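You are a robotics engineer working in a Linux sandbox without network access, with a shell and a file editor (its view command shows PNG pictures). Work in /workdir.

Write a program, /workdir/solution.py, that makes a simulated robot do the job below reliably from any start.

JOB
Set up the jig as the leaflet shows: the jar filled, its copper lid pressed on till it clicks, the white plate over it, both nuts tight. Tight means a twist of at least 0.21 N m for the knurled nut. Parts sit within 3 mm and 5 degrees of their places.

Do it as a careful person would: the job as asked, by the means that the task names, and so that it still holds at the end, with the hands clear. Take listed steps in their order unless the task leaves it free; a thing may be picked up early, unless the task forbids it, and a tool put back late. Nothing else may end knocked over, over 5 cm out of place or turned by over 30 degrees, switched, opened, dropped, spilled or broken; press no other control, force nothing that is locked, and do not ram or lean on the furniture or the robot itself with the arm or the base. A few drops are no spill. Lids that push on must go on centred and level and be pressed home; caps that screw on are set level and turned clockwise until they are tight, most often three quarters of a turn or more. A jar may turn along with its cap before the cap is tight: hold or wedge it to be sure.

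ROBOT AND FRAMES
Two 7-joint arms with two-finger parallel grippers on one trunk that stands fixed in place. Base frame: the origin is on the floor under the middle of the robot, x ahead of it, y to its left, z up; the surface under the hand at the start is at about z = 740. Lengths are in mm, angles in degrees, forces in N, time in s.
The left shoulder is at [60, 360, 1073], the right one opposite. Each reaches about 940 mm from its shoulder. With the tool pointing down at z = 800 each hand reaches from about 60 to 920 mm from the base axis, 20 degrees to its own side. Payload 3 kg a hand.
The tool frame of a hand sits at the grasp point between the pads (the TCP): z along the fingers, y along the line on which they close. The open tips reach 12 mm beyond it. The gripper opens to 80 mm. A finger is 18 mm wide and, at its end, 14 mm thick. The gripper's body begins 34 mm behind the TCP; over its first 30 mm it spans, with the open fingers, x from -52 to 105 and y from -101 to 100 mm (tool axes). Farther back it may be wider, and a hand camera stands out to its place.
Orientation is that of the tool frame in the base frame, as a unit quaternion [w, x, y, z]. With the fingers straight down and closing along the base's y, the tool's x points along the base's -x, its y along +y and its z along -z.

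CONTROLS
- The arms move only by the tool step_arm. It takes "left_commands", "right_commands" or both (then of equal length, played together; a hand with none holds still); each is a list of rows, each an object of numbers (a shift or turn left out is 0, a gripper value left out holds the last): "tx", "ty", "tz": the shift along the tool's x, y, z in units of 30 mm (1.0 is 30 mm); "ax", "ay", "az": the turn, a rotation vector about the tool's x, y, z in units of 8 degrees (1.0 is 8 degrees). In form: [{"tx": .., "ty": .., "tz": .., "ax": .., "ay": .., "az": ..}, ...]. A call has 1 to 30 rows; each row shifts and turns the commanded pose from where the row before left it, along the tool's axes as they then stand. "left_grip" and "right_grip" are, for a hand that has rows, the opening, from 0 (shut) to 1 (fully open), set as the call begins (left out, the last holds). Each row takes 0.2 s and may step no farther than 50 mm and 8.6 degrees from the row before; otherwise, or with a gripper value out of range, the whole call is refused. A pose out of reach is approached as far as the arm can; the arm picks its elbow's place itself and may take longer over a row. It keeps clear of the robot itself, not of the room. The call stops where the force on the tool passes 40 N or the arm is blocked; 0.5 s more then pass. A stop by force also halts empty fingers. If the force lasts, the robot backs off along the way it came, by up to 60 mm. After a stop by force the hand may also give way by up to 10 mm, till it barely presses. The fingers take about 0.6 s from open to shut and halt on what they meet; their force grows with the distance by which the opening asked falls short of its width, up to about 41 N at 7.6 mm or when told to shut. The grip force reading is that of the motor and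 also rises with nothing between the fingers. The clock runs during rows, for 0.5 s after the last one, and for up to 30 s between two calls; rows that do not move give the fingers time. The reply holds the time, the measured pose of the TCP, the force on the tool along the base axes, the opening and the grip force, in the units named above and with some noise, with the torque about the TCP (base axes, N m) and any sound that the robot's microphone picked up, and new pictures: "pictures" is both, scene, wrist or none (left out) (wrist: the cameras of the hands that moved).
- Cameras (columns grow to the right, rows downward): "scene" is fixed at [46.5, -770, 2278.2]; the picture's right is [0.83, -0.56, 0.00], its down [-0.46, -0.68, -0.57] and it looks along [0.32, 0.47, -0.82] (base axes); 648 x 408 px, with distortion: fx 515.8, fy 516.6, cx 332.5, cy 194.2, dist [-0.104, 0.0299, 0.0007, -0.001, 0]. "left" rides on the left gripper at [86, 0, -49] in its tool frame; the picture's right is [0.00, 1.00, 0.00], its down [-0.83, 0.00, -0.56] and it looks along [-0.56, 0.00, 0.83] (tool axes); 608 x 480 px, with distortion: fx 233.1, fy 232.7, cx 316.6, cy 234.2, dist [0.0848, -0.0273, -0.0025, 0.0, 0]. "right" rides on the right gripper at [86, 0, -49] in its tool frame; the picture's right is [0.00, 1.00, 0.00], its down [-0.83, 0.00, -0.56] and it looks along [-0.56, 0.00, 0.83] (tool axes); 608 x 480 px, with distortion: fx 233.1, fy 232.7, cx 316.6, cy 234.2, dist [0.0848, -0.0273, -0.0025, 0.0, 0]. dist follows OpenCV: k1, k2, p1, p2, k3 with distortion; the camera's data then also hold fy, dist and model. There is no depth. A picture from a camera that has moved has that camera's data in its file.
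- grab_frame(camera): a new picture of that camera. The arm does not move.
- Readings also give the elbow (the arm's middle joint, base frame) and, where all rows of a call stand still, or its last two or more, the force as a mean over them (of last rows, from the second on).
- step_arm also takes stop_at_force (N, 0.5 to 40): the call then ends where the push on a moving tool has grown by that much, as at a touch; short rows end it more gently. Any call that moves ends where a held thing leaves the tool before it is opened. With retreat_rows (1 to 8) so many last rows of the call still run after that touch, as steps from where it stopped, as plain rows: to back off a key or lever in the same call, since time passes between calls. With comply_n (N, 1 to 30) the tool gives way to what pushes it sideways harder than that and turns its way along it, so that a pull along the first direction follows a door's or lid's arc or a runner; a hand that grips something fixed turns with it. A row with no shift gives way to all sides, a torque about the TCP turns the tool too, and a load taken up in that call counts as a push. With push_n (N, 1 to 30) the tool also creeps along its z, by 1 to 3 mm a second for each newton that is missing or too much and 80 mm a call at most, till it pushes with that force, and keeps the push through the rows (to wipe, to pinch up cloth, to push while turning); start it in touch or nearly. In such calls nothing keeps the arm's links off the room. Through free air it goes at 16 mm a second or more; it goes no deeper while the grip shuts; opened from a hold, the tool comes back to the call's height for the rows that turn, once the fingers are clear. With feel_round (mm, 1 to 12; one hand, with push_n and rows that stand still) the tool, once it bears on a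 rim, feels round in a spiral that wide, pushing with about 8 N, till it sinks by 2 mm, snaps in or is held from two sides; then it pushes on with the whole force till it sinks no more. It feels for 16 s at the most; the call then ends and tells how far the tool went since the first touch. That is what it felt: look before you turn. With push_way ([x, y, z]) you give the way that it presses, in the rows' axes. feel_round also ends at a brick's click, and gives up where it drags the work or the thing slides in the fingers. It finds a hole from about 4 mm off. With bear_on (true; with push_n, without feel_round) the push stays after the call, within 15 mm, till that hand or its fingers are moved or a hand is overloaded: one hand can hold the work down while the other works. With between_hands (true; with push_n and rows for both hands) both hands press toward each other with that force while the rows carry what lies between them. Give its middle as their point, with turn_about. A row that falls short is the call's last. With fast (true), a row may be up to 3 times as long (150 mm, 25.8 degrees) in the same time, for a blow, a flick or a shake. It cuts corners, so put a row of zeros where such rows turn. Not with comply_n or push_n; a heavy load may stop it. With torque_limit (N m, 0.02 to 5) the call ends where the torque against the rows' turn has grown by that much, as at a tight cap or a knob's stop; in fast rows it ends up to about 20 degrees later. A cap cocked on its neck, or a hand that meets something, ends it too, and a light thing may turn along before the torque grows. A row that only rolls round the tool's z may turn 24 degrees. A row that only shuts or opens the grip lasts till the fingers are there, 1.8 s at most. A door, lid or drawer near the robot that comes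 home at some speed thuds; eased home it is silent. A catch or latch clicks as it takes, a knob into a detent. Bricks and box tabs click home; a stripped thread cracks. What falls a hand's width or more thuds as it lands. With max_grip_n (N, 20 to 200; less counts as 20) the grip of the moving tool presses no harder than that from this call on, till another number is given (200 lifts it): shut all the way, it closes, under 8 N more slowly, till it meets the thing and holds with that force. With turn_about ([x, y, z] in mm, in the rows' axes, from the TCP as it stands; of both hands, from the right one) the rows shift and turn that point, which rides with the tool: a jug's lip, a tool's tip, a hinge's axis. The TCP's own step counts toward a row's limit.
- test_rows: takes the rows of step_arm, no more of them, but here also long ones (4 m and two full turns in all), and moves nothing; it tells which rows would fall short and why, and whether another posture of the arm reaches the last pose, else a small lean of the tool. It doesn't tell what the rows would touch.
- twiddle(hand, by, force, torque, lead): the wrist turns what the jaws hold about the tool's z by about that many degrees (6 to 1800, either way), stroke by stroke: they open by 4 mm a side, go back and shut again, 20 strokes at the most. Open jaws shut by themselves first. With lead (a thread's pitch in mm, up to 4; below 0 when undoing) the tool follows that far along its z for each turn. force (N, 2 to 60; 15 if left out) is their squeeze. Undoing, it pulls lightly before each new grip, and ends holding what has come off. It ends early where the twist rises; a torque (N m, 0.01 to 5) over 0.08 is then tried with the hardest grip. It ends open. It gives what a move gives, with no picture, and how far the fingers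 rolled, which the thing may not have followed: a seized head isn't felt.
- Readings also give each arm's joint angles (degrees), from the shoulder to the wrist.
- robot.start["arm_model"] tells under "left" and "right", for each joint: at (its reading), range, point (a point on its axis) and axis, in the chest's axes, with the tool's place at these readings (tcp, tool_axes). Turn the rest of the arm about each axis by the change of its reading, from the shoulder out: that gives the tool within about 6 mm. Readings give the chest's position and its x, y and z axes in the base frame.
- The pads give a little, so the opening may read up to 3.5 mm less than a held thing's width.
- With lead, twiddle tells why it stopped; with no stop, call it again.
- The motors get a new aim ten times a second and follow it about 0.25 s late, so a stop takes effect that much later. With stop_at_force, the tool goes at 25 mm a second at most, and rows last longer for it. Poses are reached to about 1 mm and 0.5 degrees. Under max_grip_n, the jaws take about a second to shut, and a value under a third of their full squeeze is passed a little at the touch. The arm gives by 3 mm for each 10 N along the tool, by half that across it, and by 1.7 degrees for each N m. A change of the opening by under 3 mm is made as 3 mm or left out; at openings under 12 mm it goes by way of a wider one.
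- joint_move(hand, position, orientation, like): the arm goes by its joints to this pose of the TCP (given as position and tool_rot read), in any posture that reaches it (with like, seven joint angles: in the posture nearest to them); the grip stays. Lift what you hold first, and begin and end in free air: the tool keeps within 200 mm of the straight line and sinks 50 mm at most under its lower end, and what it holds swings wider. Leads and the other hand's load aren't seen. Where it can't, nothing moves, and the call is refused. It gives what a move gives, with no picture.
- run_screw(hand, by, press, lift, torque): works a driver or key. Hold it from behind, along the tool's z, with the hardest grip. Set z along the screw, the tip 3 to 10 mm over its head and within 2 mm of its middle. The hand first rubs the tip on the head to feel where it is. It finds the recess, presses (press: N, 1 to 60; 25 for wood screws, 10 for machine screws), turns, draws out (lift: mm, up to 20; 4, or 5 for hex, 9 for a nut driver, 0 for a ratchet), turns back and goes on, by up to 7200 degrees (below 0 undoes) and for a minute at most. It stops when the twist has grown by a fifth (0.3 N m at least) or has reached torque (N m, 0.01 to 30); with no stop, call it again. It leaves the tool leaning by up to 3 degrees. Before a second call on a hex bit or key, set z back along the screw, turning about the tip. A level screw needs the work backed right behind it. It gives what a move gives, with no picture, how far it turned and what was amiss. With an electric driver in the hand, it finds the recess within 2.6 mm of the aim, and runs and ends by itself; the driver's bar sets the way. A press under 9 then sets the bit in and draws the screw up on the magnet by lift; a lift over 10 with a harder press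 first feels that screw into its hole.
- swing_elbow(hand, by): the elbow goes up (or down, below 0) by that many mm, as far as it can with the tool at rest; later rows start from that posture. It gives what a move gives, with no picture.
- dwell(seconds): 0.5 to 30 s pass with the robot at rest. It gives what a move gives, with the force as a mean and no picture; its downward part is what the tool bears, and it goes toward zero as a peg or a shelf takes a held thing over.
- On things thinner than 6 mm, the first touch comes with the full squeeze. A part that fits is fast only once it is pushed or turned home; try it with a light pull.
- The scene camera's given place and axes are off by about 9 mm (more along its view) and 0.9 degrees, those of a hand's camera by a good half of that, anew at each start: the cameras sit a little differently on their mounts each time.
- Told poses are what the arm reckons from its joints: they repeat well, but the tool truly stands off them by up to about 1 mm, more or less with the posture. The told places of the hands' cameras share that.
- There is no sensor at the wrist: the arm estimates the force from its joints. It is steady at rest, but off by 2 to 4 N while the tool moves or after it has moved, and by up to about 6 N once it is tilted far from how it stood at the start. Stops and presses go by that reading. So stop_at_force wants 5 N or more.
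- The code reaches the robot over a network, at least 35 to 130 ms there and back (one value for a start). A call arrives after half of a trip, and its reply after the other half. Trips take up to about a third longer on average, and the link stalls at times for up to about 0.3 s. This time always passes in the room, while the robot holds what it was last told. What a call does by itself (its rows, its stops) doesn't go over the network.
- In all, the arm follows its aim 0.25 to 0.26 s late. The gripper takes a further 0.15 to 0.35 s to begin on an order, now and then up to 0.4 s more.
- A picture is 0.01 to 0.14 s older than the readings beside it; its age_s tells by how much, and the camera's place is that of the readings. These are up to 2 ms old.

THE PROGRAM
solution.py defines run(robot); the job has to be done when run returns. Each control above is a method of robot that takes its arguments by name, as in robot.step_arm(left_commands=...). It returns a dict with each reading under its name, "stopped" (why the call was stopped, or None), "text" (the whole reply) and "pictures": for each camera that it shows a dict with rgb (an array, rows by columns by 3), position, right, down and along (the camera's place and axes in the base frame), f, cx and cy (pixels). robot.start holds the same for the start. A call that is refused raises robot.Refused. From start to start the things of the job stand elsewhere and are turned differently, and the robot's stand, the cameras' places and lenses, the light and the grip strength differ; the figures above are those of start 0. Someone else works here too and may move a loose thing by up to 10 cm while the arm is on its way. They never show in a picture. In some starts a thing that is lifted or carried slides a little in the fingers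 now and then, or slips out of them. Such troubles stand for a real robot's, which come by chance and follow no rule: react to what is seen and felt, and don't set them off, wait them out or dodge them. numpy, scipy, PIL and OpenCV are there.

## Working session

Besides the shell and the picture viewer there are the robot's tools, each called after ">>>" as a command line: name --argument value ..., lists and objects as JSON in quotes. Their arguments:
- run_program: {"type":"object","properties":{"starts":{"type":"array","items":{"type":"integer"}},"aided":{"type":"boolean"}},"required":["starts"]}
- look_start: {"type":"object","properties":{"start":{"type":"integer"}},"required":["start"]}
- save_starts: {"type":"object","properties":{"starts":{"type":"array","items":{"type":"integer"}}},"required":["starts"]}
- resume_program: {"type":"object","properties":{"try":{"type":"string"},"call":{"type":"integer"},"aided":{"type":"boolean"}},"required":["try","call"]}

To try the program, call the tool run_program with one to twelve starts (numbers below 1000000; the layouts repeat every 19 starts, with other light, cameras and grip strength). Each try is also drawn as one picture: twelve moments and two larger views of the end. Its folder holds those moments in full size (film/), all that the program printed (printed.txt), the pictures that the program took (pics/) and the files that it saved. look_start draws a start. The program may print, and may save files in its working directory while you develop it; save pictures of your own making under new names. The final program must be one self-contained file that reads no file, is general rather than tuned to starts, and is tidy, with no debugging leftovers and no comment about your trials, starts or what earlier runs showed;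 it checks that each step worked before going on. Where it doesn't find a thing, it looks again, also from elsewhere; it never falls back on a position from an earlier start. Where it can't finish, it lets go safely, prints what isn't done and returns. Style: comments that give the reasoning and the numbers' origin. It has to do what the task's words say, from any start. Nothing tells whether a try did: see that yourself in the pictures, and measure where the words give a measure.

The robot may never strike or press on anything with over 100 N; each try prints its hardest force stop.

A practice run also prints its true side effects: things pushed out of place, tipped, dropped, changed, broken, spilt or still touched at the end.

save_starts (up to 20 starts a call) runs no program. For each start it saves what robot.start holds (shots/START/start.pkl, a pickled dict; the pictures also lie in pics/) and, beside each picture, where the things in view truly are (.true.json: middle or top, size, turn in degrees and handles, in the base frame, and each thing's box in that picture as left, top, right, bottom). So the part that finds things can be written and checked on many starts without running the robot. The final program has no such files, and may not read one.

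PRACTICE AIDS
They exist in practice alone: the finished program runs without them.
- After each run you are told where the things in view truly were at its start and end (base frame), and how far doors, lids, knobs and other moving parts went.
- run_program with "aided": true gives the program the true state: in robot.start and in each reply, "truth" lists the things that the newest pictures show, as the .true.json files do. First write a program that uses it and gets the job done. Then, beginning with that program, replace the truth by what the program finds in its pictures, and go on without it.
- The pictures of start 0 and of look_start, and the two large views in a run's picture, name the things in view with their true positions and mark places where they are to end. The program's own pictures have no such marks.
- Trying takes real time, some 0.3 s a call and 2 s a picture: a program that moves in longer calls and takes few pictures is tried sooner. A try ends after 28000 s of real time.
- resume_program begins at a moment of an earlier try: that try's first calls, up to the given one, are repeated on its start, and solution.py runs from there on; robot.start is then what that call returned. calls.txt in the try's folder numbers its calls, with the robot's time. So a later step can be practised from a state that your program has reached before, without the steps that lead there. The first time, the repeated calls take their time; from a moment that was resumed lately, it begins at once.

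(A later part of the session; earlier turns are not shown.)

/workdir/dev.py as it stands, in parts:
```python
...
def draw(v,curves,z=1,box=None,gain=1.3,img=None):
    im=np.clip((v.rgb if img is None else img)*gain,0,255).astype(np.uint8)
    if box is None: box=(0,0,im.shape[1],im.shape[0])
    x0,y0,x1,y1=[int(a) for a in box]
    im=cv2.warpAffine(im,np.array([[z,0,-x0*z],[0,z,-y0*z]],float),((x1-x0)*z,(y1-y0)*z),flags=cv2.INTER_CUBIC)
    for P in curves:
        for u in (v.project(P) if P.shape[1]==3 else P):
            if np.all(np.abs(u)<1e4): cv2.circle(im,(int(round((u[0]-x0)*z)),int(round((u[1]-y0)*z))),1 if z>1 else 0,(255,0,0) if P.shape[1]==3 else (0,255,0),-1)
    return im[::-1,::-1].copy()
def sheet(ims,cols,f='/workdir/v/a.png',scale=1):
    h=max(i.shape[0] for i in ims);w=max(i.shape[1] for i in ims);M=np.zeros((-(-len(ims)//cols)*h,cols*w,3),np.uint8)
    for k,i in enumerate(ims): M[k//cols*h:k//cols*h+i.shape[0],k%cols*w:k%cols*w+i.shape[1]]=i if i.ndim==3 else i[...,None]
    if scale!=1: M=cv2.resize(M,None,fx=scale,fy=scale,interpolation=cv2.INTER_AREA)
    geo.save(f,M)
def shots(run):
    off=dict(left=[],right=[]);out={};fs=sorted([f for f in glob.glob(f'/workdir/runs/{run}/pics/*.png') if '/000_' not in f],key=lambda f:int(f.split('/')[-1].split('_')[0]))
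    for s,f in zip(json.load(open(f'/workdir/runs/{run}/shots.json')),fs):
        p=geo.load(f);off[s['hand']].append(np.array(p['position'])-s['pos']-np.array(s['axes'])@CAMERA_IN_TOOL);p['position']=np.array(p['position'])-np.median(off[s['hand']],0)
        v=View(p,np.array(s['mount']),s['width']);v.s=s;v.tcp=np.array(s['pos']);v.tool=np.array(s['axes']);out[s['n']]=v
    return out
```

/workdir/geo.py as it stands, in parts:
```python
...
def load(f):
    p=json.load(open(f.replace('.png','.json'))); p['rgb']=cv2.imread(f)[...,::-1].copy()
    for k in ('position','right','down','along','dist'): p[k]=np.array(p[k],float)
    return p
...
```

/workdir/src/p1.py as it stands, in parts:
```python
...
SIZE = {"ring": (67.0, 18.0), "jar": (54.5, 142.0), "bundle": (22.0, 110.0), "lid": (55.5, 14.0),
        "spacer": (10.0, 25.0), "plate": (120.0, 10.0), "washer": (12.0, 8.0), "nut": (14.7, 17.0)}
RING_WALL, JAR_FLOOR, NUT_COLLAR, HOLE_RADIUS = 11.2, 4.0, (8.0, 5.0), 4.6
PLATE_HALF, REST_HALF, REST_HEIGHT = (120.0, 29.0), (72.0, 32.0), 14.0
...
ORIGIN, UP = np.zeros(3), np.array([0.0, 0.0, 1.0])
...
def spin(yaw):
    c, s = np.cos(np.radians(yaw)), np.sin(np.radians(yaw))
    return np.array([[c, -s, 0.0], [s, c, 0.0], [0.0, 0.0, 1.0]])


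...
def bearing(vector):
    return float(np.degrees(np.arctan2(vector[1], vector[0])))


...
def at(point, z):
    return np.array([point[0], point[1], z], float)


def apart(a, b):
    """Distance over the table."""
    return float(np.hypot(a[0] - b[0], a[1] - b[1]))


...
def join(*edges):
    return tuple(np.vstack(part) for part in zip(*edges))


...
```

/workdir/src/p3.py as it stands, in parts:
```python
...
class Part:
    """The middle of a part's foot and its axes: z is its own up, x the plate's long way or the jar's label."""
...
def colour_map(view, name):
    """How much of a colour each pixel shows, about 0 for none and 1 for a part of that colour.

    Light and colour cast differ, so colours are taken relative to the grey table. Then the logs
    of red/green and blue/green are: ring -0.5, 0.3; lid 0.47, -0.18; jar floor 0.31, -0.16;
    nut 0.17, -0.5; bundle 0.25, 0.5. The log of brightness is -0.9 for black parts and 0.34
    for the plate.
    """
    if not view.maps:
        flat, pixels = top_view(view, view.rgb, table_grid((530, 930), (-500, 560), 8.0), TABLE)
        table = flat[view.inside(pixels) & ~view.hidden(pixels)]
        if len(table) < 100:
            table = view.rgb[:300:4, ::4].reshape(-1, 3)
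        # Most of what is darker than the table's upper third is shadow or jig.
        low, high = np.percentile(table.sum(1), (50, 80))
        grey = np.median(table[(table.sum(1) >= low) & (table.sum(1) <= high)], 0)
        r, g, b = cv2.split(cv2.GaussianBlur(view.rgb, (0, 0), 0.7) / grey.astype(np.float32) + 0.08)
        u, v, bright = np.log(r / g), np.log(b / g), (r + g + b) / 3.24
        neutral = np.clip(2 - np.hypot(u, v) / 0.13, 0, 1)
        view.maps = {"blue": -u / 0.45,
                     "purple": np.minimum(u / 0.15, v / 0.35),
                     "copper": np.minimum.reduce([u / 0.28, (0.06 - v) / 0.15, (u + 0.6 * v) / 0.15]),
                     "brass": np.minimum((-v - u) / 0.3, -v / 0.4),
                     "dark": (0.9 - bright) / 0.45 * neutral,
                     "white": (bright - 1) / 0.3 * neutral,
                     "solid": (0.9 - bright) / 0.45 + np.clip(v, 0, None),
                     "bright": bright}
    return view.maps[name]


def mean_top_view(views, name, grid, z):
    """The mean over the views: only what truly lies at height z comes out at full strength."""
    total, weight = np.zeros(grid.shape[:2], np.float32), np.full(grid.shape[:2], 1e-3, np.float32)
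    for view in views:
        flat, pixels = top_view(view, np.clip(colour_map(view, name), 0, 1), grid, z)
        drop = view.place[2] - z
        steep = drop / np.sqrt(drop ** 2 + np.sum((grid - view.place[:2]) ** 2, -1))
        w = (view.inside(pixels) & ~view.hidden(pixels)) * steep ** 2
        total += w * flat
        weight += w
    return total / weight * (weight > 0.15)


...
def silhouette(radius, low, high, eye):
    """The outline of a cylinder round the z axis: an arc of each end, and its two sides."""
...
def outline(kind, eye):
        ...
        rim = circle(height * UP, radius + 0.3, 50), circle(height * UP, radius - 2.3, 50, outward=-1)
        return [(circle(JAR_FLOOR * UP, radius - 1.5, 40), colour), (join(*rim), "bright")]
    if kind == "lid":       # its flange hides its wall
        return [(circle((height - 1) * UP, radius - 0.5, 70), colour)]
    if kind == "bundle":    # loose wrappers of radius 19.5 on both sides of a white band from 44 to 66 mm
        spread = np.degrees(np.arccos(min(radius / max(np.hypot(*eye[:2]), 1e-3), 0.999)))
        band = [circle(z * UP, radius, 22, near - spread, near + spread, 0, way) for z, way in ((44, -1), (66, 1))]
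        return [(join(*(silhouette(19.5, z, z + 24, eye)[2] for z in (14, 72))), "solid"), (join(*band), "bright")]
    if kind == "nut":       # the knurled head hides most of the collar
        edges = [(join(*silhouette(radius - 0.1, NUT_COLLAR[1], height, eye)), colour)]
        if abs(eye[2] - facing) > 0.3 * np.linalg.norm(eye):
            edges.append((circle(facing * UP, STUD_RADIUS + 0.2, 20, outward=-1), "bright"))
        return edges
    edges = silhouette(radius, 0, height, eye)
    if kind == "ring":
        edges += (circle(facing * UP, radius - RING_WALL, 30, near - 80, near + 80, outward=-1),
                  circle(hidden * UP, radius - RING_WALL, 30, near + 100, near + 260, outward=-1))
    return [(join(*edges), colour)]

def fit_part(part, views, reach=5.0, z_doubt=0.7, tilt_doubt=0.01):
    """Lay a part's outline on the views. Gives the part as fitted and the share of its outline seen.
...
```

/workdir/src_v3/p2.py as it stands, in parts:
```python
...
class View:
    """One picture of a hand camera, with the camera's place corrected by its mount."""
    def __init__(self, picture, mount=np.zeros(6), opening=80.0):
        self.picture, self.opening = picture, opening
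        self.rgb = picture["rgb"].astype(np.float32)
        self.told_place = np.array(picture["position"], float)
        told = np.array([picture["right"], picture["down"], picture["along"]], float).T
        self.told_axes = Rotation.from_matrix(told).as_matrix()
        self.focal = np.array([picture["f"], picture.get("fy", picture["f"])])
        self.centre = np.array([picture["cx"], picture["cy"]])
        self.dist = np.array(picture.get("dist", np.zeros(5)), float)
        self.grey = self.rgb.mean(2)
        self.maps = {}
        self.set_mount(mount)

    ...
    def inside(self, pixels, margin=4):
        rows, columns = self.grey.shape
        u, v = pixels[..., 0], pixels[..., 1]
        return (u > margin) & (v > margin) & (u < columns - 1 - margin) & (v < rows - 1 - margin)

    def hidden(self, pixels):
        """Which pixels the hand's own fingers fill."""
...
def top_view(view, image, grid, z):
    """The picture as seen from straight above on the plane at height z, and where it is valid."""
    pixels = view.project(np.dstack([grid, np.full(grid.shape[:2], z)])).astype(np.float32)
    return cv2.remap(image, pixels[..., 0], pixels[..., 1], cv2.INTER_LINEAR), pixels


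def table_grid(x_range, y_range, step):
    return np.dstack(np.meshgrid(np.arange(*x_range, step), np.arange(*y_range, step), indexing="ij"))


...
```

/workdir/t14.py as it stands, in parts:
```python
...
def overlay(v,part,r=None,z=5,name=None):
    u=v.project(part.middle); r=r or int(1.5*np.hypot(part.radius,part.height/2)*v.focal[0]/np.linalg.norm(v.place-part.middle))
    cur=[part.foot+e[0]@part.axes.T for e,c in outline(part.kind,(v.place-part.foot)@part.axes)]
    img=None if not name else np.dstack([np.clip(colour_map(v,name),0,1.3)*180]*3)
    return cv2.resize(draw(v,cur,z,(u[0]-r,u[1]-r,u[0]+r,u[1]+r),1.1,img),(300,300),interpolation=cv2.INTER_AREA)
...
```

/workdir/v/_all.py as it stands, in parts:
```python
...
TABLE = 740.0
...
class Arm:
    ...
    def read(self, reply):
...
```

```bash
cd /workdir && cat runs/023_start0/log.txt | cut -c1-220 | head -150
```

```text
38 == the ring
38 plan ring at (848, -197) tilt 0 cost 0.7 right yaw 68 lean -0 [ 0.  61.4 17.8] [740.3  49.4 752.3] 68 [0. 0. 1.]
40 look 0 [ 847.6 -197.1  749.3] 0.97 0.97
42 look 1 [ 847.5 -197.   749.6] 0.91 0.84
44 look 2 [ 847.4 -196.9  749.5] 0.83 0.78
47 grip 10.8 [ 790.6 -173.3  758.6] [-2.  -1.9 -1.9]
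48 GRIPPED ring [ 847.3 -196.7  749.4] 0  true off [ 0.5  0.6 -0.4] tilt 0
48 way 22 top 9 high rows 0
50 INHAND ring [741.   49.8 776.5] 0  true off [ 1.1  0.5 -0.5] tilt 0
51 in hand [-0.3  1.  -1. ] 0.623070199866474 0.83
56 touch [684.1  72.7 770.3] 0.2 [-0.1  0.  -0.8]
61 confirm ring [ 0.1 -0.2  0.2] 0.2 0.61 2
      TRUE [(740, 49, 761, 0)]
61 == the jar
61 plan jar at (803, 288) tilt 0 cost 0.6 left yaw -60 lean 0 [  0.  -53.5 134. ] [740.   49.7 755.9] -58 [0. 0. 1.]
65 look 0 [802.9 287.9 812. ] 0.64 0.64
69 look 1 [803.  287.7 811.9] 0.56 0.51
71 look 2 [802.9 287.6 812.3] 0.51 0.45
76 grip 1.6 [756.8 260.9 875.7] [-3.6  1.2  0.4]
77 GRIPPED jar [803.4 287.6 812.5] 0  true off [-0.5 -0.2 -1.5] tilt 0
77 way 18 top 1 high rows 0
79 INHAND jar [739.9  49.3 852.5] 0  true off [-0.3 -0.9 -1.5] tilt 1
80 in hand [-1.  -1.7  0.7] 0.5750334971903518 0.68
82 touch [694.6  22.3 891.3] 0.9 [-1.7  0.9  0.8]
87 confirm jar [1.1 0.4 0.2] 0.2 0.55 2
      TRUE [(740, 51, 827, 0, -92.0)]
87 == bundle 1
87 plan bundle at (672, 378) tilt 0 cost 25.3 left yaw -120 lean -18 [  6.2   0.  111. ] [763.   69.2 767.9] -139 [0. 0. 1.]
89 look 0 [673.8 378.  795. ] 0.43 0.43
91 look 1 [673.6 378.  795. ] 0.44 0.66
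93 look 2 [672.5 377.8 795. ] 0.47 0.6
96 grip 43.2 [669.8 372.2 850.7] [-1.1  0.9 -0.6]
97 GRIPPED bundle [672.8 377.4 795. ] 0  true off [-0.6 -0.2  0. ] tilt 1
97 way 27 top 4 high rows 11
99 INHAND bundle [764.1  70.4 961.3] 0  true off [-0.3 -0.5 -0.3] tilt 0
104 touch -3.4
108 confirm bundle 
      TRUE [(593, 373, 795, 0), (762, 70, 815, 0), (798, 405, 795, 0)]
108 == bundle 2
108 plan bundle at (592, 373) tilt 0 cost 29.2 left yaw -38 lean -10 [  5.2   0.  111. ] [719.3  69.4 773.9] -41 [0. 0. 1.]
110 look 0 [593.2 373.4 795.3] 0.54 0.54
113 look 1 [592.9 372.9 795.3] 0.57 0.66
115 look 2 [592.8 372.9 795.3] 0.57 0.41
120 grip 42.4 [596.3 369.9 850.7] [-2.1  0.  -1. ]
121 GRIPPED bundle [592.8 372.6 795.3] 0  true off [-0.1  0.5 -0.3] tilt 0
121 way 24 top 4 high rows 9
123 INHAND bundle [718.6  69.1 960.6] 0  true off [-0.3  0.9 -0.6] tilt 1
130 touch -2.9
134 confirm bundle 
      TRUE [(718, 71, 815, 0), (762, 71, 815, 0), (798, 405, 795, 0)]
134 == bundle 3
134 plan bundle at (798, 405) tilt 0 cost 30.8 left yaw -68 lean -18 [  6.2   0.  111. ] [741.   26.3 771.9] 78 [0. 0. 1.]
136 look 0 [797.4 405.3 795.2] 0.49 0.49
138 look 1 [797.6 404.5 795.2] 0.52 0.63
140 look 2 [798.2 404.8 795.3] 0.55 0.43
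142 grip 42.8 [800.4 399.2 850.1] [-3.1  1.   0.1]
143 GRIPPED bundle [798.4 404.7 795.2] 0  true off [-0.4 -0.2 -0.2] tilt 0
143 way 37 top 4 high rows 11
146 INHAND bundle [741.6  26.4 960.2] 0  true off [ 0.7 -0.2 -0.2] tilt 0
153 touch -3.5
157 confirm bundle 
      TRUE [(720, 67, 815, 0), (764, 68, 815, 0), (743, 27, 815, 0)]
157 == the lid
165 confirm jar [ 1.5 -1.7  0.6] 0.3 0.61 4
      TRUE [(598, 219, 747, 0)]
165 plan lid at (598, 217) tilt 0 cost 7.9 left yaw -68 lean 0 [ 0.   0.  15.3] [741.5  48.2 886.9] -68 [0. 0. 1.]
167 look 0 [596.5 215.8 747. ] 0.37 0.37
171 look 1 [596.4 216.9 746.7] 0.51 0.67
173 look 2 [596.5 216.8 746.9] 0.44 0.65
177 grip 70.8 [597.1 216.6 754.7] [-2.7  1.  -0.2]
178 GRIPPED lid [596.9 217.  746.9] 0  true off [-0.9  0.5  0.1] tilt 0
178 way 20 top 1 high rows 10
180 INHAND lid [741.4  47.9 915.3] 0  true off [-0.8  0.9 -0.3] tilt 0
181 touch [742.2  47.2 903.3] 1.6 [-3.  -0.5  1. ]
      182 ['heard: snap']
182 push [742.8  47.  901.7] -0.0 [-9.   3.5 21.8]
183 ease [742.4  47.2 901.9] [-3.8  0.   2.2]
188 confirm lid [1.4 0.8 0. ] 1.0 0.73 2
      TRUE [(742, 51, 894, 0)]
188 == truing up the jar
196 confirm lid [ 0.7  0.2 -0.2] 1.0 0.51 4
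      TRUE [(742, 51, 827, 0, -93.0)]
196 true up [-0.7 -0.2 -0. ] 48.2
      TRUE [(742, 51, 827, 0, -93.0)]
218 confirm lid [ 0.3 -0.5 -0.1] 0.5 0.57 4
      TRUE [(741, 48, 827, 0, -49.0)]
218 true up [-0.3  0.5 -0. ] -43.8
      TRUE [(741, 48, 827, 0, -49.0)]
241 confirm lid [ 0.2 -0.7 -0.1] 0.8 0.6 4
      TRUE [(740, 48, 827, 0, -93.0)]
241 true up [-0.2  0.7 -0. ] 0.2
      TRUE [(740, 48, 827, 0, -93.0)]
241 == the right spacer
241 plan spacer at (796, -96) tilt 0 cost 11.2 right yaw 90 lean 10 [-0.  -0.  25.5] [739.9 -45.6 889.8] 90 [0. 0. 1.]
245 look 0 [795.2 -95.4 752.5] 1.0 1.0
250 look 1 [795.6 -94.6 752.6] 0.79 0.75
252 look 2 [795.7 -94.5 752.9] 0.65 0.53
257 grip 18.8 [796.1 -94.4 766.4] [-1.4 -1.  -0.4]
258 GRIPPED spacer [796.1 -94.5 752.9] 0  true off [-0.5  0.1  0.1] tilt 0
258 way 14 top 0 high rows 9
260 INHAND spacer [740.  -45.8 961.3] 0  true off [-0.2  0.  -0.3] tilt 0
261 caught [740.2 -45.6 961.7] 45.9
262 dabbed 0 [0. 0. 0.] [740.  -45.  957.7]
263 touch [740.  -44.7 915.9] 0.1 [-2.6  0.6 -1.1]
268 confirm spacer [ 0.3  0.6 -0. ] 0.1 0.75 2
      TRUE [(740, -46, 890, 0), (755, -94, 752, 0)]
268 == the left spacer
268 plan spacer at (756, -94) tilt 0 cost 11.0 right yaw 98 lean 28 [-0.   0.  25.5] [740.7 144.4 889.8] 30 [0. 0. 1.]
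270 look 0 [755.8 -93.7 752.6] 0.76 0.76
272 look 1 [755.7 -93.  752.9] 0.68 0.6
274 look 2 [755.9 -93.9 753.8] 0.68 0.82
279 grip 19.2 [756.1 -93.8 765.8] [-1.3  0.7  1.6]
280 GRIPPED spacer [756.1 -93.9 753.8] 0  true off [-1.1  0.2 -0.8] tilt 0
280 way 35 top 0 high rows 12
283 INHAND spacer [741.  145.6 960.6] 0  true off [-1.2 -0.  -1.6] tilt 0
288 touch [740.9 144.7 914.4] 0.1 [-0.8  3.2 -0.4]
293 confirm spacer [0.5 0.6 0. ] 0.1 0.9 2
      TRUE [(740, -46, 890, 0), (740, 145, 890, 0)]
293 == the plate
293 plan plate at (623, -186) tilt 0 cost 2.3 left yaw -87 lean -0 [ 0.   0.  13.5] [739.9  49.9 902.4] -90 [0. 0. 1.]
297 look 0 [ 622.5 -186.9  759.2] 0.99 0.99
303 look 1 [ 622.5 -186.9  759. ] 0.92 0.84
305 look 2 [ 622.6 -186.9  759.2] 0.79 0.45
310 grip 57.6 [ 622.6 -187.6  767.4] [-2.3 -0.1 -0.1]
311 GRIPPED plate [ 622.5 -186.9  759.2] 0  true off [-1.9 -0.5 -0.2] tilt 0
311 way 21 top 2 high rows 14
313 INHAND plate [739.7  49.1 951.5] 0  true off [-0.9 -0.7 -0.5] tilt 0
317 touch [739.5  48.7 915.8] 0.2 [-1.7 -0.8  1. ]
322 confirm plate [-0.9 -0.1  0.2] 0.0 0.66 2
      TRUE [(740, 51, 907, 0)]
322 == the right washer
322 plan washer at (739, -191) tilt 0 cost 0.4 right yaw 30 lean 0 [-0.  -0.  13.5] [739.9 -45.6 912.8] 30 [0. 0. 1.]
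326 look 0 [ 739.2 -189.5  744.2] 1.0 1.0
332 look 1 [ 739.7 -189.8  744.2] 1.0 1.0
334 look 2 [ 739.9 -189.7  744.3] 0.95 0.94
339 grip 22.8 [ 740.6 -189.9  754.1] [-1.6  1.  -1.1]
340 GRIPPED washer [ 740.1 -190.2  744.3] 0  true off [-1.4 -0.2 -0.3] tilt 0
340 way 15 top 0 high rows 12
342 INHAND washer [739.4 -45.4 951.4] 0  true off [-0.7 -0.3 -0.4] tilt 0
344 touch [740.8 -44.9 926.7] 0.1 [-3.1 -0.2 -0.2]
349 confirm washer [ 0.5  0.1 -0. ] 0.2 0.94 2
      TRUE [(740, -46, 916, 0), (719, -311, 744, 0)]
349 == the left washer
349 plan washer at (719, -311) tilt 0 cost 4.4 right yaw 30 lean 18 [-0.   0.  15.8] [740.7 144.4 912.8] 30 [0. 0. 1.]
351 look 0 [ 719.6 -310.8  744. ] 1.0 1.0
357 look 1 [ 719.8 -310.7  744.3] 0.83 1.0
359 look 2 [ 719.6 -310.9  745.1] 1.0 1.0
364 grip 22.4 [ 719.8 -311.1  756.1] [-1.   1.  -0.7]
365 GRIPPED washer [ 719.8 -311.1  745.1] 0  true off [ 0.3 -0.  -1.1] tilt 0
365 way 35 top 0 high rows 11
```

View /workdir/runs/023_start0/film.png

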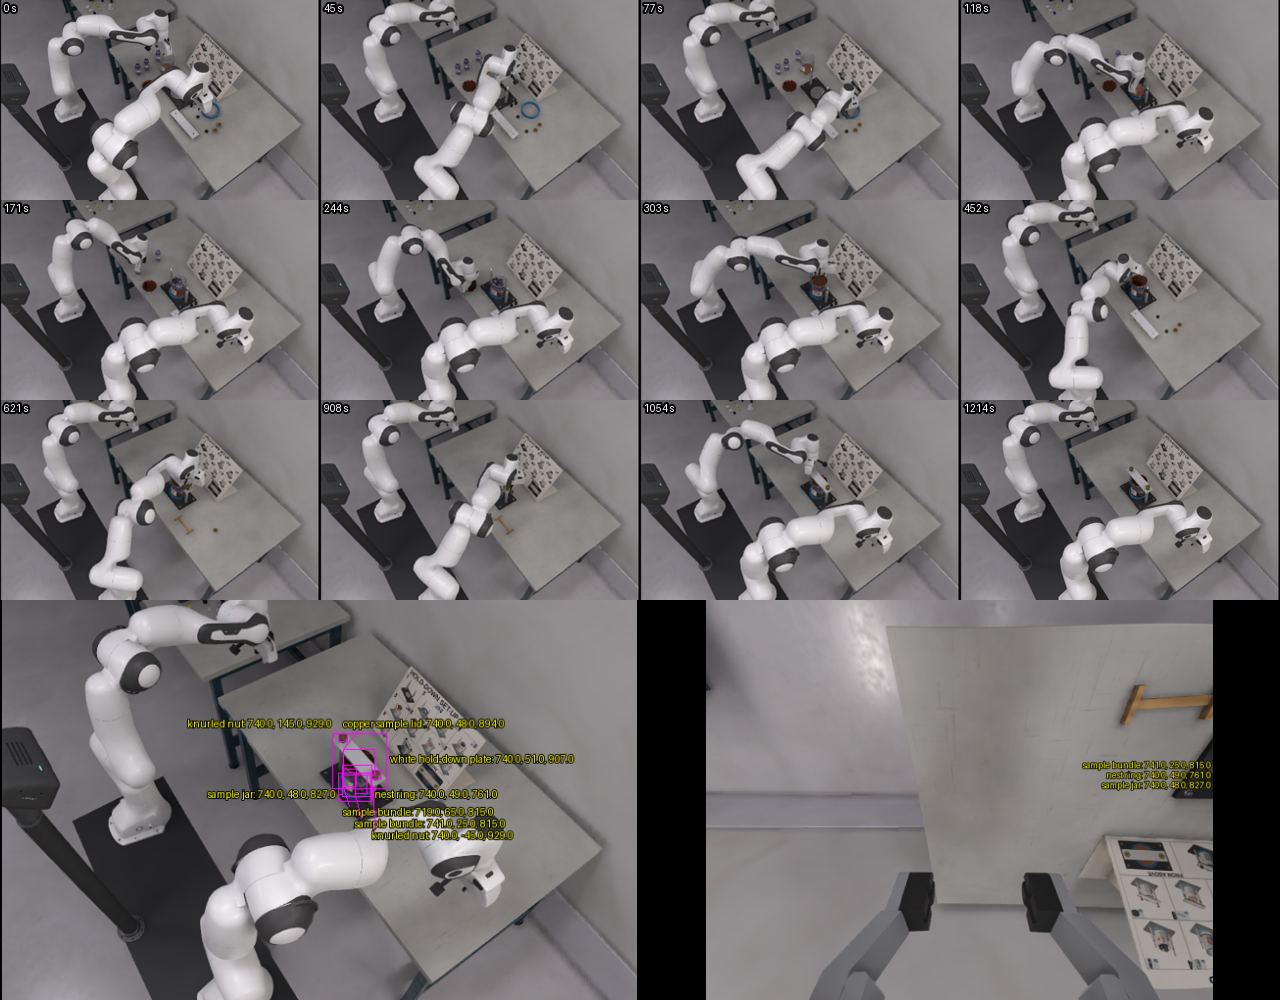

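```bash
cd /workdir && cp -r src src_v4 && python - <<'E'
import re
p='src/p3.py'; s=open(p).read()
s=s.replace('''        view.maps = {"blue": -u / 0.45,
                     "purple": np.minimum(u / 0.15, v / 0.35),
                     "copper": np.minimum.reduce([u / 0.28, (0.06 - v) / 0.15, (u + 0.6 * v) / 0.15]),
                     "brass": np.minimum((-v - u) / 0.3, -v / 0.4),
                     "dark": (0.9 - bright) / 0.45 * neutral,
                     "white": (bright - 1) / 0.3 * neutral,
                     "solid": (0.9 - bright) / 0.45 + np.clip(v, 0, None),
                     "bright": bright}
''','''        maps = {"blue": -u / 0.45,
                "purple": np.minimum(u / 0.15, v / 0.35),
                "copper": np.minimum.reduce([u / 0.28, (0.06 - v) / 0.15, (u + 0.6 * v) / 0.15]),
                "brass": np.minimum((-v - u) / 0.3, -v / 0.4),
                "dark": (0.9 - bright) / 0.45 * neutral,
                "white": (bright - 1) / 0.3 * neutral,
                "solid": (0.9 - bright) / 0.45 + np.clip(v, 0, None)}
        # Clipped, so that shading within a part, or within its background, makes no edges.
        view.maps = dict({name: np.clip(image, -0.1, 1.2) for name, image in maps.items()}, bright=bright)
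''')
s=s.replace('''    if kind == "nut":       # the knurled head hides most of the collar
        edges = [(join(*silhouette(radius - 0.1, NUT_COLLAR[1], height, eye)), colour)]
''','''    if kind == "nut":       # the knurled head hides most of the collar; its far end looks smaller, being in shade
        ends = [silhouette(radius - 0.4 - (z == hidden), NUT_COLLAR[1], height - 0.5, eye) for z in (height, 0.0)]
        edges = [(join(ends[0][0], ends[1][1], ends[facing == 0][2]), colour)]
''')
open(p,'w').write(s)
p='src/p1.py'; s=open(p).read()
s=s.replace("(8.0, 5.0), 4.6","(8.0, 7.0), 4.6")
open(p,'w').write(s)
E
cat > t19.py <<'E'
from dev import *
import dev,re
# all pick looks: accuracy by kind
def cases():
    out=collections.defaultdict(list)
    for run in sorted(glob.glob('runs/023_*'))+sorted(glob.glob('runs/022_*')):
        run=run[5:]; S=shots(run); cur=None
        for l in open(f'runs/{run}/log.txt'):
            m=re.match(r'(\d+) plan (\w+)',l)
            if m: kk=m[2]
            m=re.match(r'(\d+) look (\d)',l)
            if m:
                if m[2]=='0': cur=[]
                cur.append(S[int(m[1])])
                T=[t for t in cur[-1].s['truth'] if t[0].endswith(kk)]
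                if m[2]=='2' and T:
                    t=min(T,key=lambda t:apart(t[1],cur[-1].tcp))
                    if t[3]==0 and len(out[kk])<25: out[kk].append((cur,Part(kk,np.array(t[1])-SIZE[kk][1]/2*UP,spin(t[2]))))
    return out
if __name__=='__main__':
  C=cases()
  for k in (sys.argv[1:] or C):
    o=[]
    for V,t in C[k]:
        t=Part(k,at(t.foot,740+14*(k=='plate')),t.axes)
        p,sh=fit_part(Part(k,t.foot+(1.5,-1.5,0),t.axes),V,4,0.7); h=bearing(-V[-1].tool[:,0])
        o.append([*((p.foot-t.foot)@spin(h)),sh,*[fit_part(p,[v],1.5)[1] for v in V]])
    print(k,len(o),np.mean(o,0),'sd',np.std(o,0)[:3],'min',np.min(o,0)[3:])
E
time python t19.py
cat > t20.py <<'E'
from dev import *
import t19,t14
C=t19.cases()['bundle']; ims=[]
for V,t in C[:12:3]:
    for v in V[:2]:
        for name in (None,'purple'): ims.append(t14.overlay(v,t,name=name,z=3))
sheet(ims,4)
E
python t20.py
```

```text
bash:  6092 Killed                     python t19.py

real	1m31.948s
user	0m29.956s
sys	0m24.034s
```

View /workdir/v/a.png

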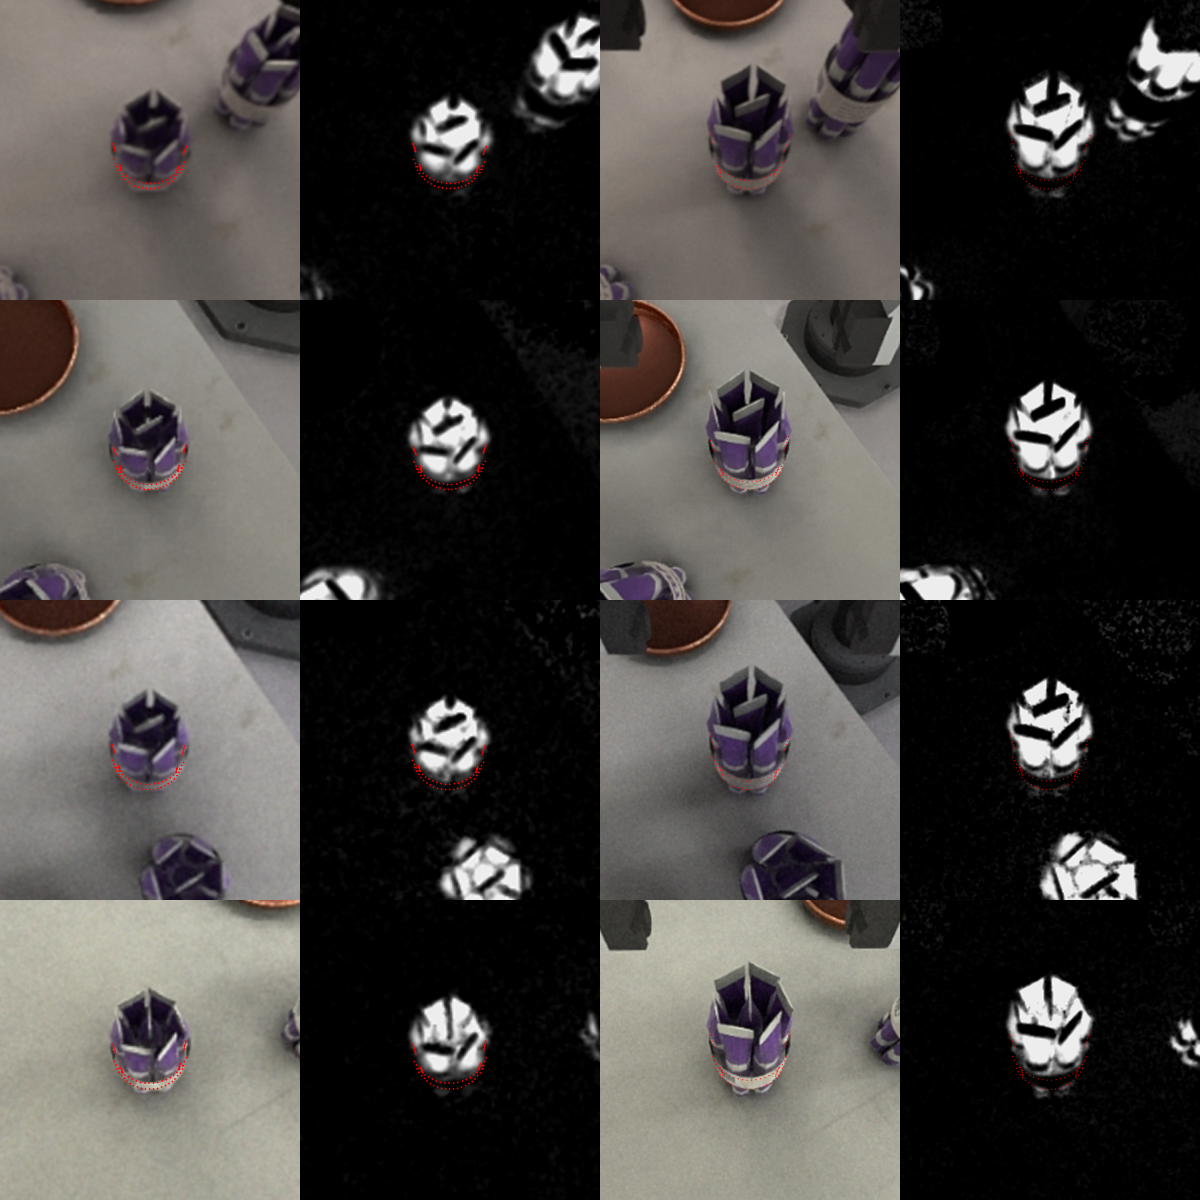

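```bash
cd /workdir && free -m; cat /sys/fs/cgroup/memory.max 2>/dev/null; python - <<'E'
p='src/p3.py'; s=open(p).read()
a=s.index('    if not view.maps:\n        flat, pixels = top_view'); b=s.index('def mean_top_view')
s=s[:a]+'''    if name not in view.maps:
        rgb = view.picture["rgb"].astype(np.float32)
        flat, pixels = top_view(view, rgb, table_grid((530, 930), (-500, 560), 8.0), TABLE)
        table = flat[view.inside(pixels) & ~view.hidden(pixels)]
        if len(table) < 100:
            table = rgb[:300:4, ::4].reshape(-1, 3)
        # Most of what is darker than the table's upper third is shadow or jig.
        low, high = np.percentile(table.sum(1), (50, 80))
        grey = np.median(table[(table.sum(1) >= low) & (table.sum(1) <= high)], 0)
        r, g, b = cv2.split(cv2.GaussianBlur(rgb, (0, 0), 0.7) / grey.astype(np.float32) + 0.08)
        u, v, bright = np.log(r / g), np.log(b / g), (r + g + b) / 3.24
        neutral = np.clip(2 - np.hypot(u, v) / 0.13, 0, 1)
        image = {"blue": -u / 0.45,
                 "purple": np.minimum(u / 0.15, v / 0.35),
                 "copper": np.minimum.reduce([u / 0.28, (0.06 - v) / 0.15, (u + 0.6 * v) / 0.15]),
                 "brass": np.minimum((-v - u) / 0.3, -v / 0.4),
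                 "dark": (0.9 - bright) / 0.45 * neutral,
                 "white": (bright - 1) / 0.3 * neutral,
                 "solid": (0.9 - bright) / 0.45 + np.clip(v, 0, None),
                 "bright": bright}[name]
        # Clipped, so that shading within a part, or within its background, makes no edges.
        view.maps[name] = image if name == "bright" else np.clip(image, -0.1, 1.2)
    return view.maps[name]


'''+s[b:]
open(p,'w').write(s)
p='src/p2.py'; s=open(p).read()
s=s.replace('''        self.rgb = picture["rgb"].astype(np.float32)
''','').replace("self.grey = self.rgb.mean(2)",'self.grey = picture["rgb"].mean(2, dtype=np.float32)')
open(p,'w').write(s)
s=open('dev.py').read().replace("(v.rgb if img is None else img)","(v.picture['rgb'].astype(np.float32) if img is None else img)")
open('dev.py','w').write(s)
E
grep -n "\.rgb" src/*.py; cat geo.py | head -20
cat > t19.py <<'E'
from dev import *
import dev,re,os
def pack(v): return (v.picture,v.mount,v.opening,v.tool,v.tcp)
def unpack(p):
    v=View(*p[:3]); v.tool,v.tcp=p[3:]; return v
def cases():
    if os.path.exists('v/picks.pkl'): return pickle.load(open('v/picks.pkl','rb'))
    out=collections.defaultdict(list)
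    for run in sorted(glob.glob('runs/023_*'))+sorted(glob.glob('runs/022_*')):
        if run.endswith('023_start4'): continue
        run=run[5:]; S=shots(run); cur=None
        for l in open(f'runs/{run}/log.txt'):
            m=re.match(r'(\d+) plan (\w+)',l)
            if m: kk=m[2]
            m=re.match(r'(\d+) look (\d)',l)
            if m:
                if m[2]=='0': cur=[]
                cur.append(S[int(m[1])])
                T=[t for t in cur[-1].s['truth'] if t[0].endswith(kk)]
                if m[2]=='2' and T:
                    t=min(T,key=lambda t:apart(t[1],cur[-1].tcp))
                    if t[3]==0 and len(out[kk])<25: out[kk].append(([pack(v) for v in cur],(at(t[1],740+14*(kk=='plate')),spin(t[2]))))
    pickle.dump(out,open('v/picks.pkl','wb'))
    return out
def each(C,k):
    for V,t in C[k]: yield [unpack(p) for p in V],Part(k,*t)
def test(C,k,label=''):
    o=[]
    for V,t in each(C,k):
        p,sh=fit_part(Part(k,t.foot+(1.5,-1.5,0),t.axes),V,4,0.7); h=bearing(-V[-1].tool[:,0])
        o.append([*((p.foot-t.foot)@spin(h)),sh,*[fit_part(p,[v],1.5)[1] for v in V]])
    print(k,label,len(o),np.mean(o,0),'sd',np.std(o,0)[:3],'min',np.min(o,0)[3:])
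if __name__=='__main__':
  C=cases()
  for k in (sys.argv[1:] or C): test(C,k)
E
time python t19.py
```

```text
               total        used        free      shared  buff/cache   available
Mem:            3984         349        3184          13         675        3635
Swap:              0           0           0
import numpy as np, cv2, json, pickle
def K(p): return np.array([[p['f'],0,p['cx']],[0,p['fy'],p['cy']],[0,0,1.]])
def Rc(p): return np.array([p['right'],p['down'],p['along']],float).T
def proj(p,P):
    P=np.atleast_2d(np.asarray(P,float)); c=(P-np.asarray(p['position']))@Rc(p)
    return cv2.projectPoints(c,np.zeros(3),np.zeros(3),K(p),np.asarray(p['dist'],float))[0].reshape(-1,2)
def rays(p,uv):
    uv=np.asarray(uv,float).reshape(-1,1,2)
    n=cv2.undistortPointsIter(uv,K(p),np.asarray(p['dist'],float),None,None,(3,50,1e-9)).reshape(-1,2)
    d=np.c_[n,np.ones(len(n))]@Rc(p).T
    return d/np.linalg.norm(d,axis=1,keepdims=True)
def onz(p,uv,z):
    d=rays(p,uv); o=np.asarray(p['position'])
    return o+d*((z-o[2])/d[:,2])[:,None]
def tri(obs):
    A=np.zeros((3,3));b=np.zeros(3)
    for p,uv in obs:
        d=rays(p,uv)[0];M=np.eye(3)-np.outer(d,d);A+=M;b+=M@np.asarray(p['position'])
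    return np.linalg.solve(A,b)
def load(f):
ring  15 [ 0.44 -0.12  0.33  0.85  0.97  0.83  0.75] sd [0.46 0.67 0.44] min [0.78 0.94 0.81 0.63]
jar  16 [ 0.2  -0.37  0.78  0.54  0.72  0.53  0.46] sd [0.45 0.47 0.21] min [0.41 0.56 0.46 0.36]
bundle  25 [ 0.08 -0.12  0.05  0.58  0.57  0.67  0.57] sd [0.44 0.32 0.13] min [0.46 0.26 0.5  0.4 ]
lid  12 [-0.3  -0.18  0.68  0.87  0.96  0.93  0.74] sd [0.48 0.39 0.25] min [0.74 0.89 0.82 0.55]
spacer  25 [ 0.07 -0.09  0.19  0.81  0.93  0.84  0.74] sd [0.51 0.57 0.35] min [0.46 0.53 0.45 0.33]
plate  12 [ 0.1  -0.24  0.08  0.88  1.    0.96  0.72] sd [0.8  0.4  0.28] min [0.79 0.99 0.85 0.45]
washer  25 [ 0.47 -0.97  0.43  0.92  1.    0.97  0.86] sd [0.53 0.81 0.28] min [0.62 1.   0.47 0.41]
nut  22 [ 0.01 -0.11  0.28  0.79  0.91  0.88  0.7 ] sd [0.58 0.5  0.32] min [0.68 0.77 0.65 0.53]
real	0m43.197s
user	0m42.647s
sys	0m0.648s
```

```bash
cd /workdir && grep -v "^[0-9]* \(look\|way\|grip\|GRIPPED\|INHAND\)" runs/023_start2/log.txt | cut -c1-200 | sed -n 8,60p; echo ------; grep -v "^[0-9]* \(look\|way\|grip\|GRIPPED\|INHAND\)" runs/023_start4/log.txt | cut -c1-200 | sed -n 8,70p; cat t10.py; python - <<'E'
from fell import *
C=cases(); print(collections.Counter((c['kind'],c['tilt']) for c in C))
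E
```

```text
67 plan jar at (797, 249) tilt 0 cost 0.7 left yaw -60 lean 0 [  0.  -53.5 134. ] [739.1  50.2 755. ] -76 [0. 0. 1.]
84 in hand [ 2.5 -1.6 -0.2] 0.756675573410966 0.5
86 touch [688.4  36.1 890.9] 2.1 [ 0.5 -0.2  1.4]
91 confirm jar [ 1.8 -2.2  0.2] 0.4 0.65 2
      TRUE [(741, 49, 827, 0, -91.0)]
91 == bundle 1
91 plan bundle at (620, 376) tilt 0 cost 25.4 left yaw -120 lean -18 [  6.2   0.  111. ] [762.8  66.5 767. ] -139 [0. 0. 1.]
      104 ['stopped in row 11 (left hand): the held thing left the tool']
104 SLIP bundle 12.2 [824.9 233.6 751.6] stopped in row 11 (left hand):
105 PRINT bundle 1: the bundle slipped from the fingers; looking again
129 stray bundle at (825, 269) z761.8 t90 spot 0.47 colour 0.70 share 0.51 | 0:0.53 90:1.21 90:0.97
      TRUE [(827, 269, 762, 90), (641, 447, 795, 0), (718, 457, 795, 0)]
129 survey [825.1 233.4 806.6] ['lid at (607, 210) z747 t0', 'bundle at (718, 457) z795 t0', 'bundle at (825, 269) z762 t90'] {}
      TRUE [(827, 269, 762, 90), (641, 447, 795, 0), (718, 457, 795, 0)]
129 plan bundle at (718, 457) tilt 0 cost 25.5 left yaw -120 lean -18 [  6.2   0.  111. ] [762.8  66.5 767. ] -139 [0. 0. 1.]
151 touch -2.8
155 confirm bundle 
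      TRUE [(827, 269, 762, 90), (641, 447, 795, 0), (763, 67, 815, 0)]
155 == bundle 2
155 plan bundle at (641, 446) tilt 0 cost 28.8 left yaw -38 lean -10 [  5.2   0.  111. ] [719.   66.5 773. ] -41 [0. 0. 1.]
176 touch -2.4
180 confirm bundle 
      TRUE [(827, 269, 762, 90), (718, 67, 815, 0), (762, 66, 815, 0)]
180 == bundle 3
180 plan bundle at (825, 269) tilt 90 cost 18.3 left yaw -28 lean 100 [ 0.  0. 98.] [757.  442.9 761.9] -150 [-0.9 -0.5  0. ]
223 stray bundle at (707, 418) z761.5 t90 spot 0.44 colour 0.71 share 0.50 | 0:0.51 90:1.21 90:1.11
      TRUE [(705, 417, 761, 90), (718, 67, 815, 0), (762, 66, 815, 0)]
223 survey [757.  442.9 761.9] ['bundle at (707, 418) z762 t90'] {}
      TRUE [(705, 417, 761, 90), (718, 67, 815, 0), (762, 66, 815, 0)]
223 plan bundle at (707, 418) tilt 90 cost 10.0 left yaw -149 lean 50 [ 0.  0. 98.] [709.4 415.4 740. ] -120 [0. 0. 1.]
251 survey [709.4 415.4 740. ] ['lid at (607, 210) z747 t0'] {'bundle': 1}
      TRUE [(708, 414, 795, 0), (718, 67, 815, 0), (762, 66, 815, 0)]
Traceback (most recent call last):
  File "solution.py", line 1828, in run
    job.run()
    ~~~~~~~^^
  File "solution.py", line 1781, in run
    self.attempt(name, kind, step, side)
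    ~~~~~~~~~~~~^^^^^^^^^^^^^^^^^^^^^^^^
  File "solution.py", line 1770, in attempt
    return step(side)
  File "solution.py", line 1625, in put_bundle
    seat = self.fetch("bundle", lowest, snug=True)
  File "solution.py", line 1548, in fetch
    raise Failed(f"no {kind} was found")
<run_path>.Failed: no bundle was found
------
64 plan jar at (814, 287) tilt 0 cost 0.7 left yaw -52 lean 0 [  0.  -53.5 134. ] [740.4  50.8 755.5] -64 [0. 0. 1.]
85 in hand [ 1.6 -0.9 -0.4] 0.18958969432273004 0.51
88 touch [693.3  26.8 890.7] 1.9 [-1.  -0.6  1. ]
93 confirm jar [0.4 0.5 0.3] 0.9 0.54 2
      TRUE [(742, 50, 827, 0, -91.0)]
93 == bundle 1
93 plan bundle at (816, 430) tilt 0 cost 25.4 left yaw -120 lean -18 [  6.2   0.  111. ] [762.   69.8 767.5] -133 [0. 0. 1.]
114 touch -2.7
118 confirm bundle 
      TRUE [(631, 460, 795, 0), (708, 466, 795, 0), (761, 71, 815, 0)]
118 == bundle 2
118 plan bundle at (708, 467) tilt 0 cost 29.4 left yaw -38 lean -10 [  5.2   0.  111. ] [718.2  69.8 773.5] -41 [0. 0. 1.]
      139 ['stopped in row 5 (left hand): the force on the tool passed its limit at 56 N (the readings are from after the stop)']
139 touch 86.7
139 PRINT bundle 2: the bundle did not go in; looking again
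172 stray bundle at (630, 460) z790.3 t175 spot 0.38 colour 0.62 share 0.36 | 0:0.74 89:0.44 175:0.86
      TRUE [(631, 460, 795, 0), (790, 572, 795, 0), (763, 71, 815, 0)]
172 survey [786.2 561.5 871.3] ['bundle at (631, 460) z795 t0', 'bundle at (630, 460) z797 t175'] {}
      TRUE [(631, 460, 795, 0), (790, 572, 795, 0), (763, 71, 815, 0)]
172 plan bundle at (631, 460) tilt 0 cost 29.9 left yaw -8 lean -10 [  5.2   0.  111. ] [718.2  69.8 773.5] -41 [0. 0. 1.]
      185 ['stopped in row 6 (left hand): the held thing left the tool']
185 SLIP bundle 29.6 [631.6 460.7 847.4] stopped in row 6 (left hand): 
186 PRINT bundle 2: the bundle slipped from the fingers; looking again
210 stray bundle at (700, 470) z761.9 t87 spot 0.45 colour 0.70 share 0.28 | 0:0.56 87:0.98 96:0.89
      TRUE [(703, 474, 762, 90), (790, 572, 795, 0), (763, 71, 815, 0)]
226 stray bundle at (700, 474) z762.6 t90 spot 0.40 colour 0.68 share 0.53 | 0:0.58 90:1.21 89:1.14
      TRUE [(703, 474, 762, 90), (790, 572, 795, 0), (763, 71, 815, 0)]
226 survey [631.  460.8 902.4] ['lid at (648, 326) z747 t0', 'bundle at (700, 474) z763 t90'] {'bundle': 1}
      TRUE [(703, 474, 762, 90), (790, 572, 795, 0), (763, 71, 815, 0)]
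250 stray bundle at (700, 474) z762.5 t90 spot 0.35 colour 0.67 share 0.49 | 0:0.55 90:1.16 91:0.98
      TRUE [(703, 474, 762, 90), (790, 572, 795, 0), (763, 71, 815, 0)]
250 survey [628.4 570.9   0. ] ['lid at (648, 326) z747 t0', 'bundle at (700, 474) z763 t90', 'bundle at (700, 474) z763 t90'] {}
      TRUE [(703, 474, 762, 90), (790, 572, 795, 0), (763, 71, 815, 0)]
250 plan bundle at (700, 474) tilt 90 cost 15.4 left yaw -168 lean 46 [ 0.  0. 98.] [858.4 340.9 740. ] -75 [0. 0. 1.]
296 stray bundle at (859, 340) z796.3 t0 spot 0.24 colour 0.66 share 0.54 | 0:1.18 90:0.46 178:1.06
      TRUE [(859, 340, 795, 180), (790, 572, 795, 0), (763, 71, 815, 0)]
296 survey [858.4 340.9 740. ] ['lid at (648, 326) z747 t0', 'bundle at (700, 474) z763 t90', 'bundle at (859, 340) z796 t0'] {}
      TRUE [(859, 340, 795, 180), (790, 572, 795, 0), (763, 71, 815, 0)]
296 plan bundle at (859, 340) tilt 0 cost 29.0 left yaw -135 lean -10 [  5.2   0.  111. ] [718.2  69.8 773.5] -41 [0. 0. 1.]
299 PRINT bundle 2: the bundle at (700, 474) is not where it was; looking again
322 stray bundle at (859, 340) z795.3 t0 spot 0.42 colour 0.70 share 0.51 | 0:1.22 90:0.44 2:1.10
      TRUE [(859, 340, 795, 180), (790, 572, 795, 0), (763, 71, 815, 0)]
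322 survey [700.4 474.3 762.5] ['lid at (648, 326) z747 t0', 'bundle at (859, 340) z796 t0', 'bundle at (859, 340) z795 t0'] {}
      TRUE [(859, 340, 795, 180), (790, 572, 795, 0), (763, 71, 815, 0)]
322 plan bundle at (859, 340) tilt 0 cost 29.1 left yaw -135 lean -10 [  5.2   0.  111. ] [718.2  69.8 773.5] -41 [0. 0. 1.]
      344 ['stopped in row 6 (left hand): the force on the tool passed its limit at 47 N (the readings are from after the stop)']
344 touch 38.6
344 PRINT bundle 2: the bundle did not go in; looking again
377 stray bundle at (790, 572) z795.6 t0 spot 0.34 colour 0.53 share 0.67 | 0:1.20 90:0.44 174:0.78
      TRUE [(670, 558, 795, 180), (790, 572, 795, 0), (749, 80, 815, 0)]
377 survey [682.2 547.4 880.4] ['lid at (648, 326) z747 t0', 'bundle at (790, 572) z796 t0'] {}
      TRUE [(670, 558, 795, 180), (790, 572, 795, 0), (749, 80, 815, 0)]
377 plan bundle at (859, 340) tilt 0 cost 29.0 left yaw -135 lean -10 [  5.2   0.  111. ] [718.2  69.8 773.5] -41 [0. 0. 1.]
380 PRINT bundle 2: the bundle at (859, 340) is not where it was; looking again
388 survey [858.5 339.6 795.3] ['lid at (648, 326) z747 t0', 'bundle at (790, 572) z796 t0'] {'bundle': 1}
      TRUE [(670, 558, 795, 180), (790, 572, 795, 0), (749, 80, 815, 0)]
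396 survey [868.4 310.9   0. ] ['lid at (648, 326) z747 t0'] {'bundle': 1}
      TRUE [(670, 558, 795, 180), (790, 572, 795, 0), (749, 80, 815, 0)]
404 survey [868.4 570.9   0. ] ['bundle at (790, 572) z796 t0'] {'bundle': 1}
      TRUE [(670, 558, 795, 180), (790, 572, 795, 0), (749, 80, 815, 0)]
412 survey [628.4 310.9   0. ] ['lid at (648, 326) z747 t0'] {'bundle': 1}
      TRUE [(670, 558, 795, 180), (790, 572, 795, 0), (749, 80, 815, 0)]
437 stray bundle at (749, 81) z815.5 t0 spot 0.34 colour 0.49 share 0.59 | 0:1.08 89:0.42 180:0.97
from fell import *
C=cases()
def ground(p):
    p=np.asarray(p); return np.where((abs(p[...,0]-740)<78)&(abs(p[...,1]-50)<125),np.where(np.hypot(p[...,0]-740,p[...,1]-50)<54,756,752.),740.)
rng=np.random.default_rng(1)
for i in (map(int,sys.argv[1:]) if len(sys.argv)>1 else range(len(C))):
    c=C[i];V=views(c);k=c['kind'];t0=time.time()
    m=at(c['c']+rng.normal(0,SIZE[k][0]/6,3),c['c'][2]+rng.normal(0,3))
    g=Part.about(k,m,np.eye(3))
    p,col,sh=any_pose(g,views_of(g.middle,V),ground)
    t=p.tilt; tt=c['tilt']
    if k in REVERSIBLE: t=min(t,180-t); tt=min(tt,180-tt)
    bad=np.linalg.norm(p.middle-c['c'])>2.5 or abs(t-tt)>5
    print(i,k,tt,'BAD' if bad else 'ok',p.middle-c['c'],round(t),'|',' '.join(f"{f[1].tilt:.0f}:{f[2]:.2f},{f[3]:.2f}" for f in any_pose.dbg),round(time.time()-t0,1))
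Counter({('nut', 180.0): 8, ('spacer', 90.0): 6, ('jar', 90.0): 5, ('washer', 180.0): 5, ('nut', 0.0): 4, ('lid', 0.0): 3, ('bundle', 90.0): 3, ('washer', 0.0): 2, ('ring', 0.0): 2, ('nut', 43.0): 2, ('jar', 0.0): 2, ('nut', 151.0): 1, ('plate', 13.0): 1, ('plate', 3.0): 1, ('lid', 23.0): 1, ('lid', 180.0): 1, ('ring', 2.0): 1, ('plate', 180.0): 1, ('washer', 90.0): 1, ('bundle', 100.0): 1, ('lid', 172.0): 1, ('ring', 3.0): 1, ('plate', 2.0): 1, ('bundle', 0.0): 1, ('ring', 9.0): 1, ('spacer', 180.0): 1, ('ring', 17.0): 1, ('plate', 15.0): 1, ('ring', 174.0): 1})
```

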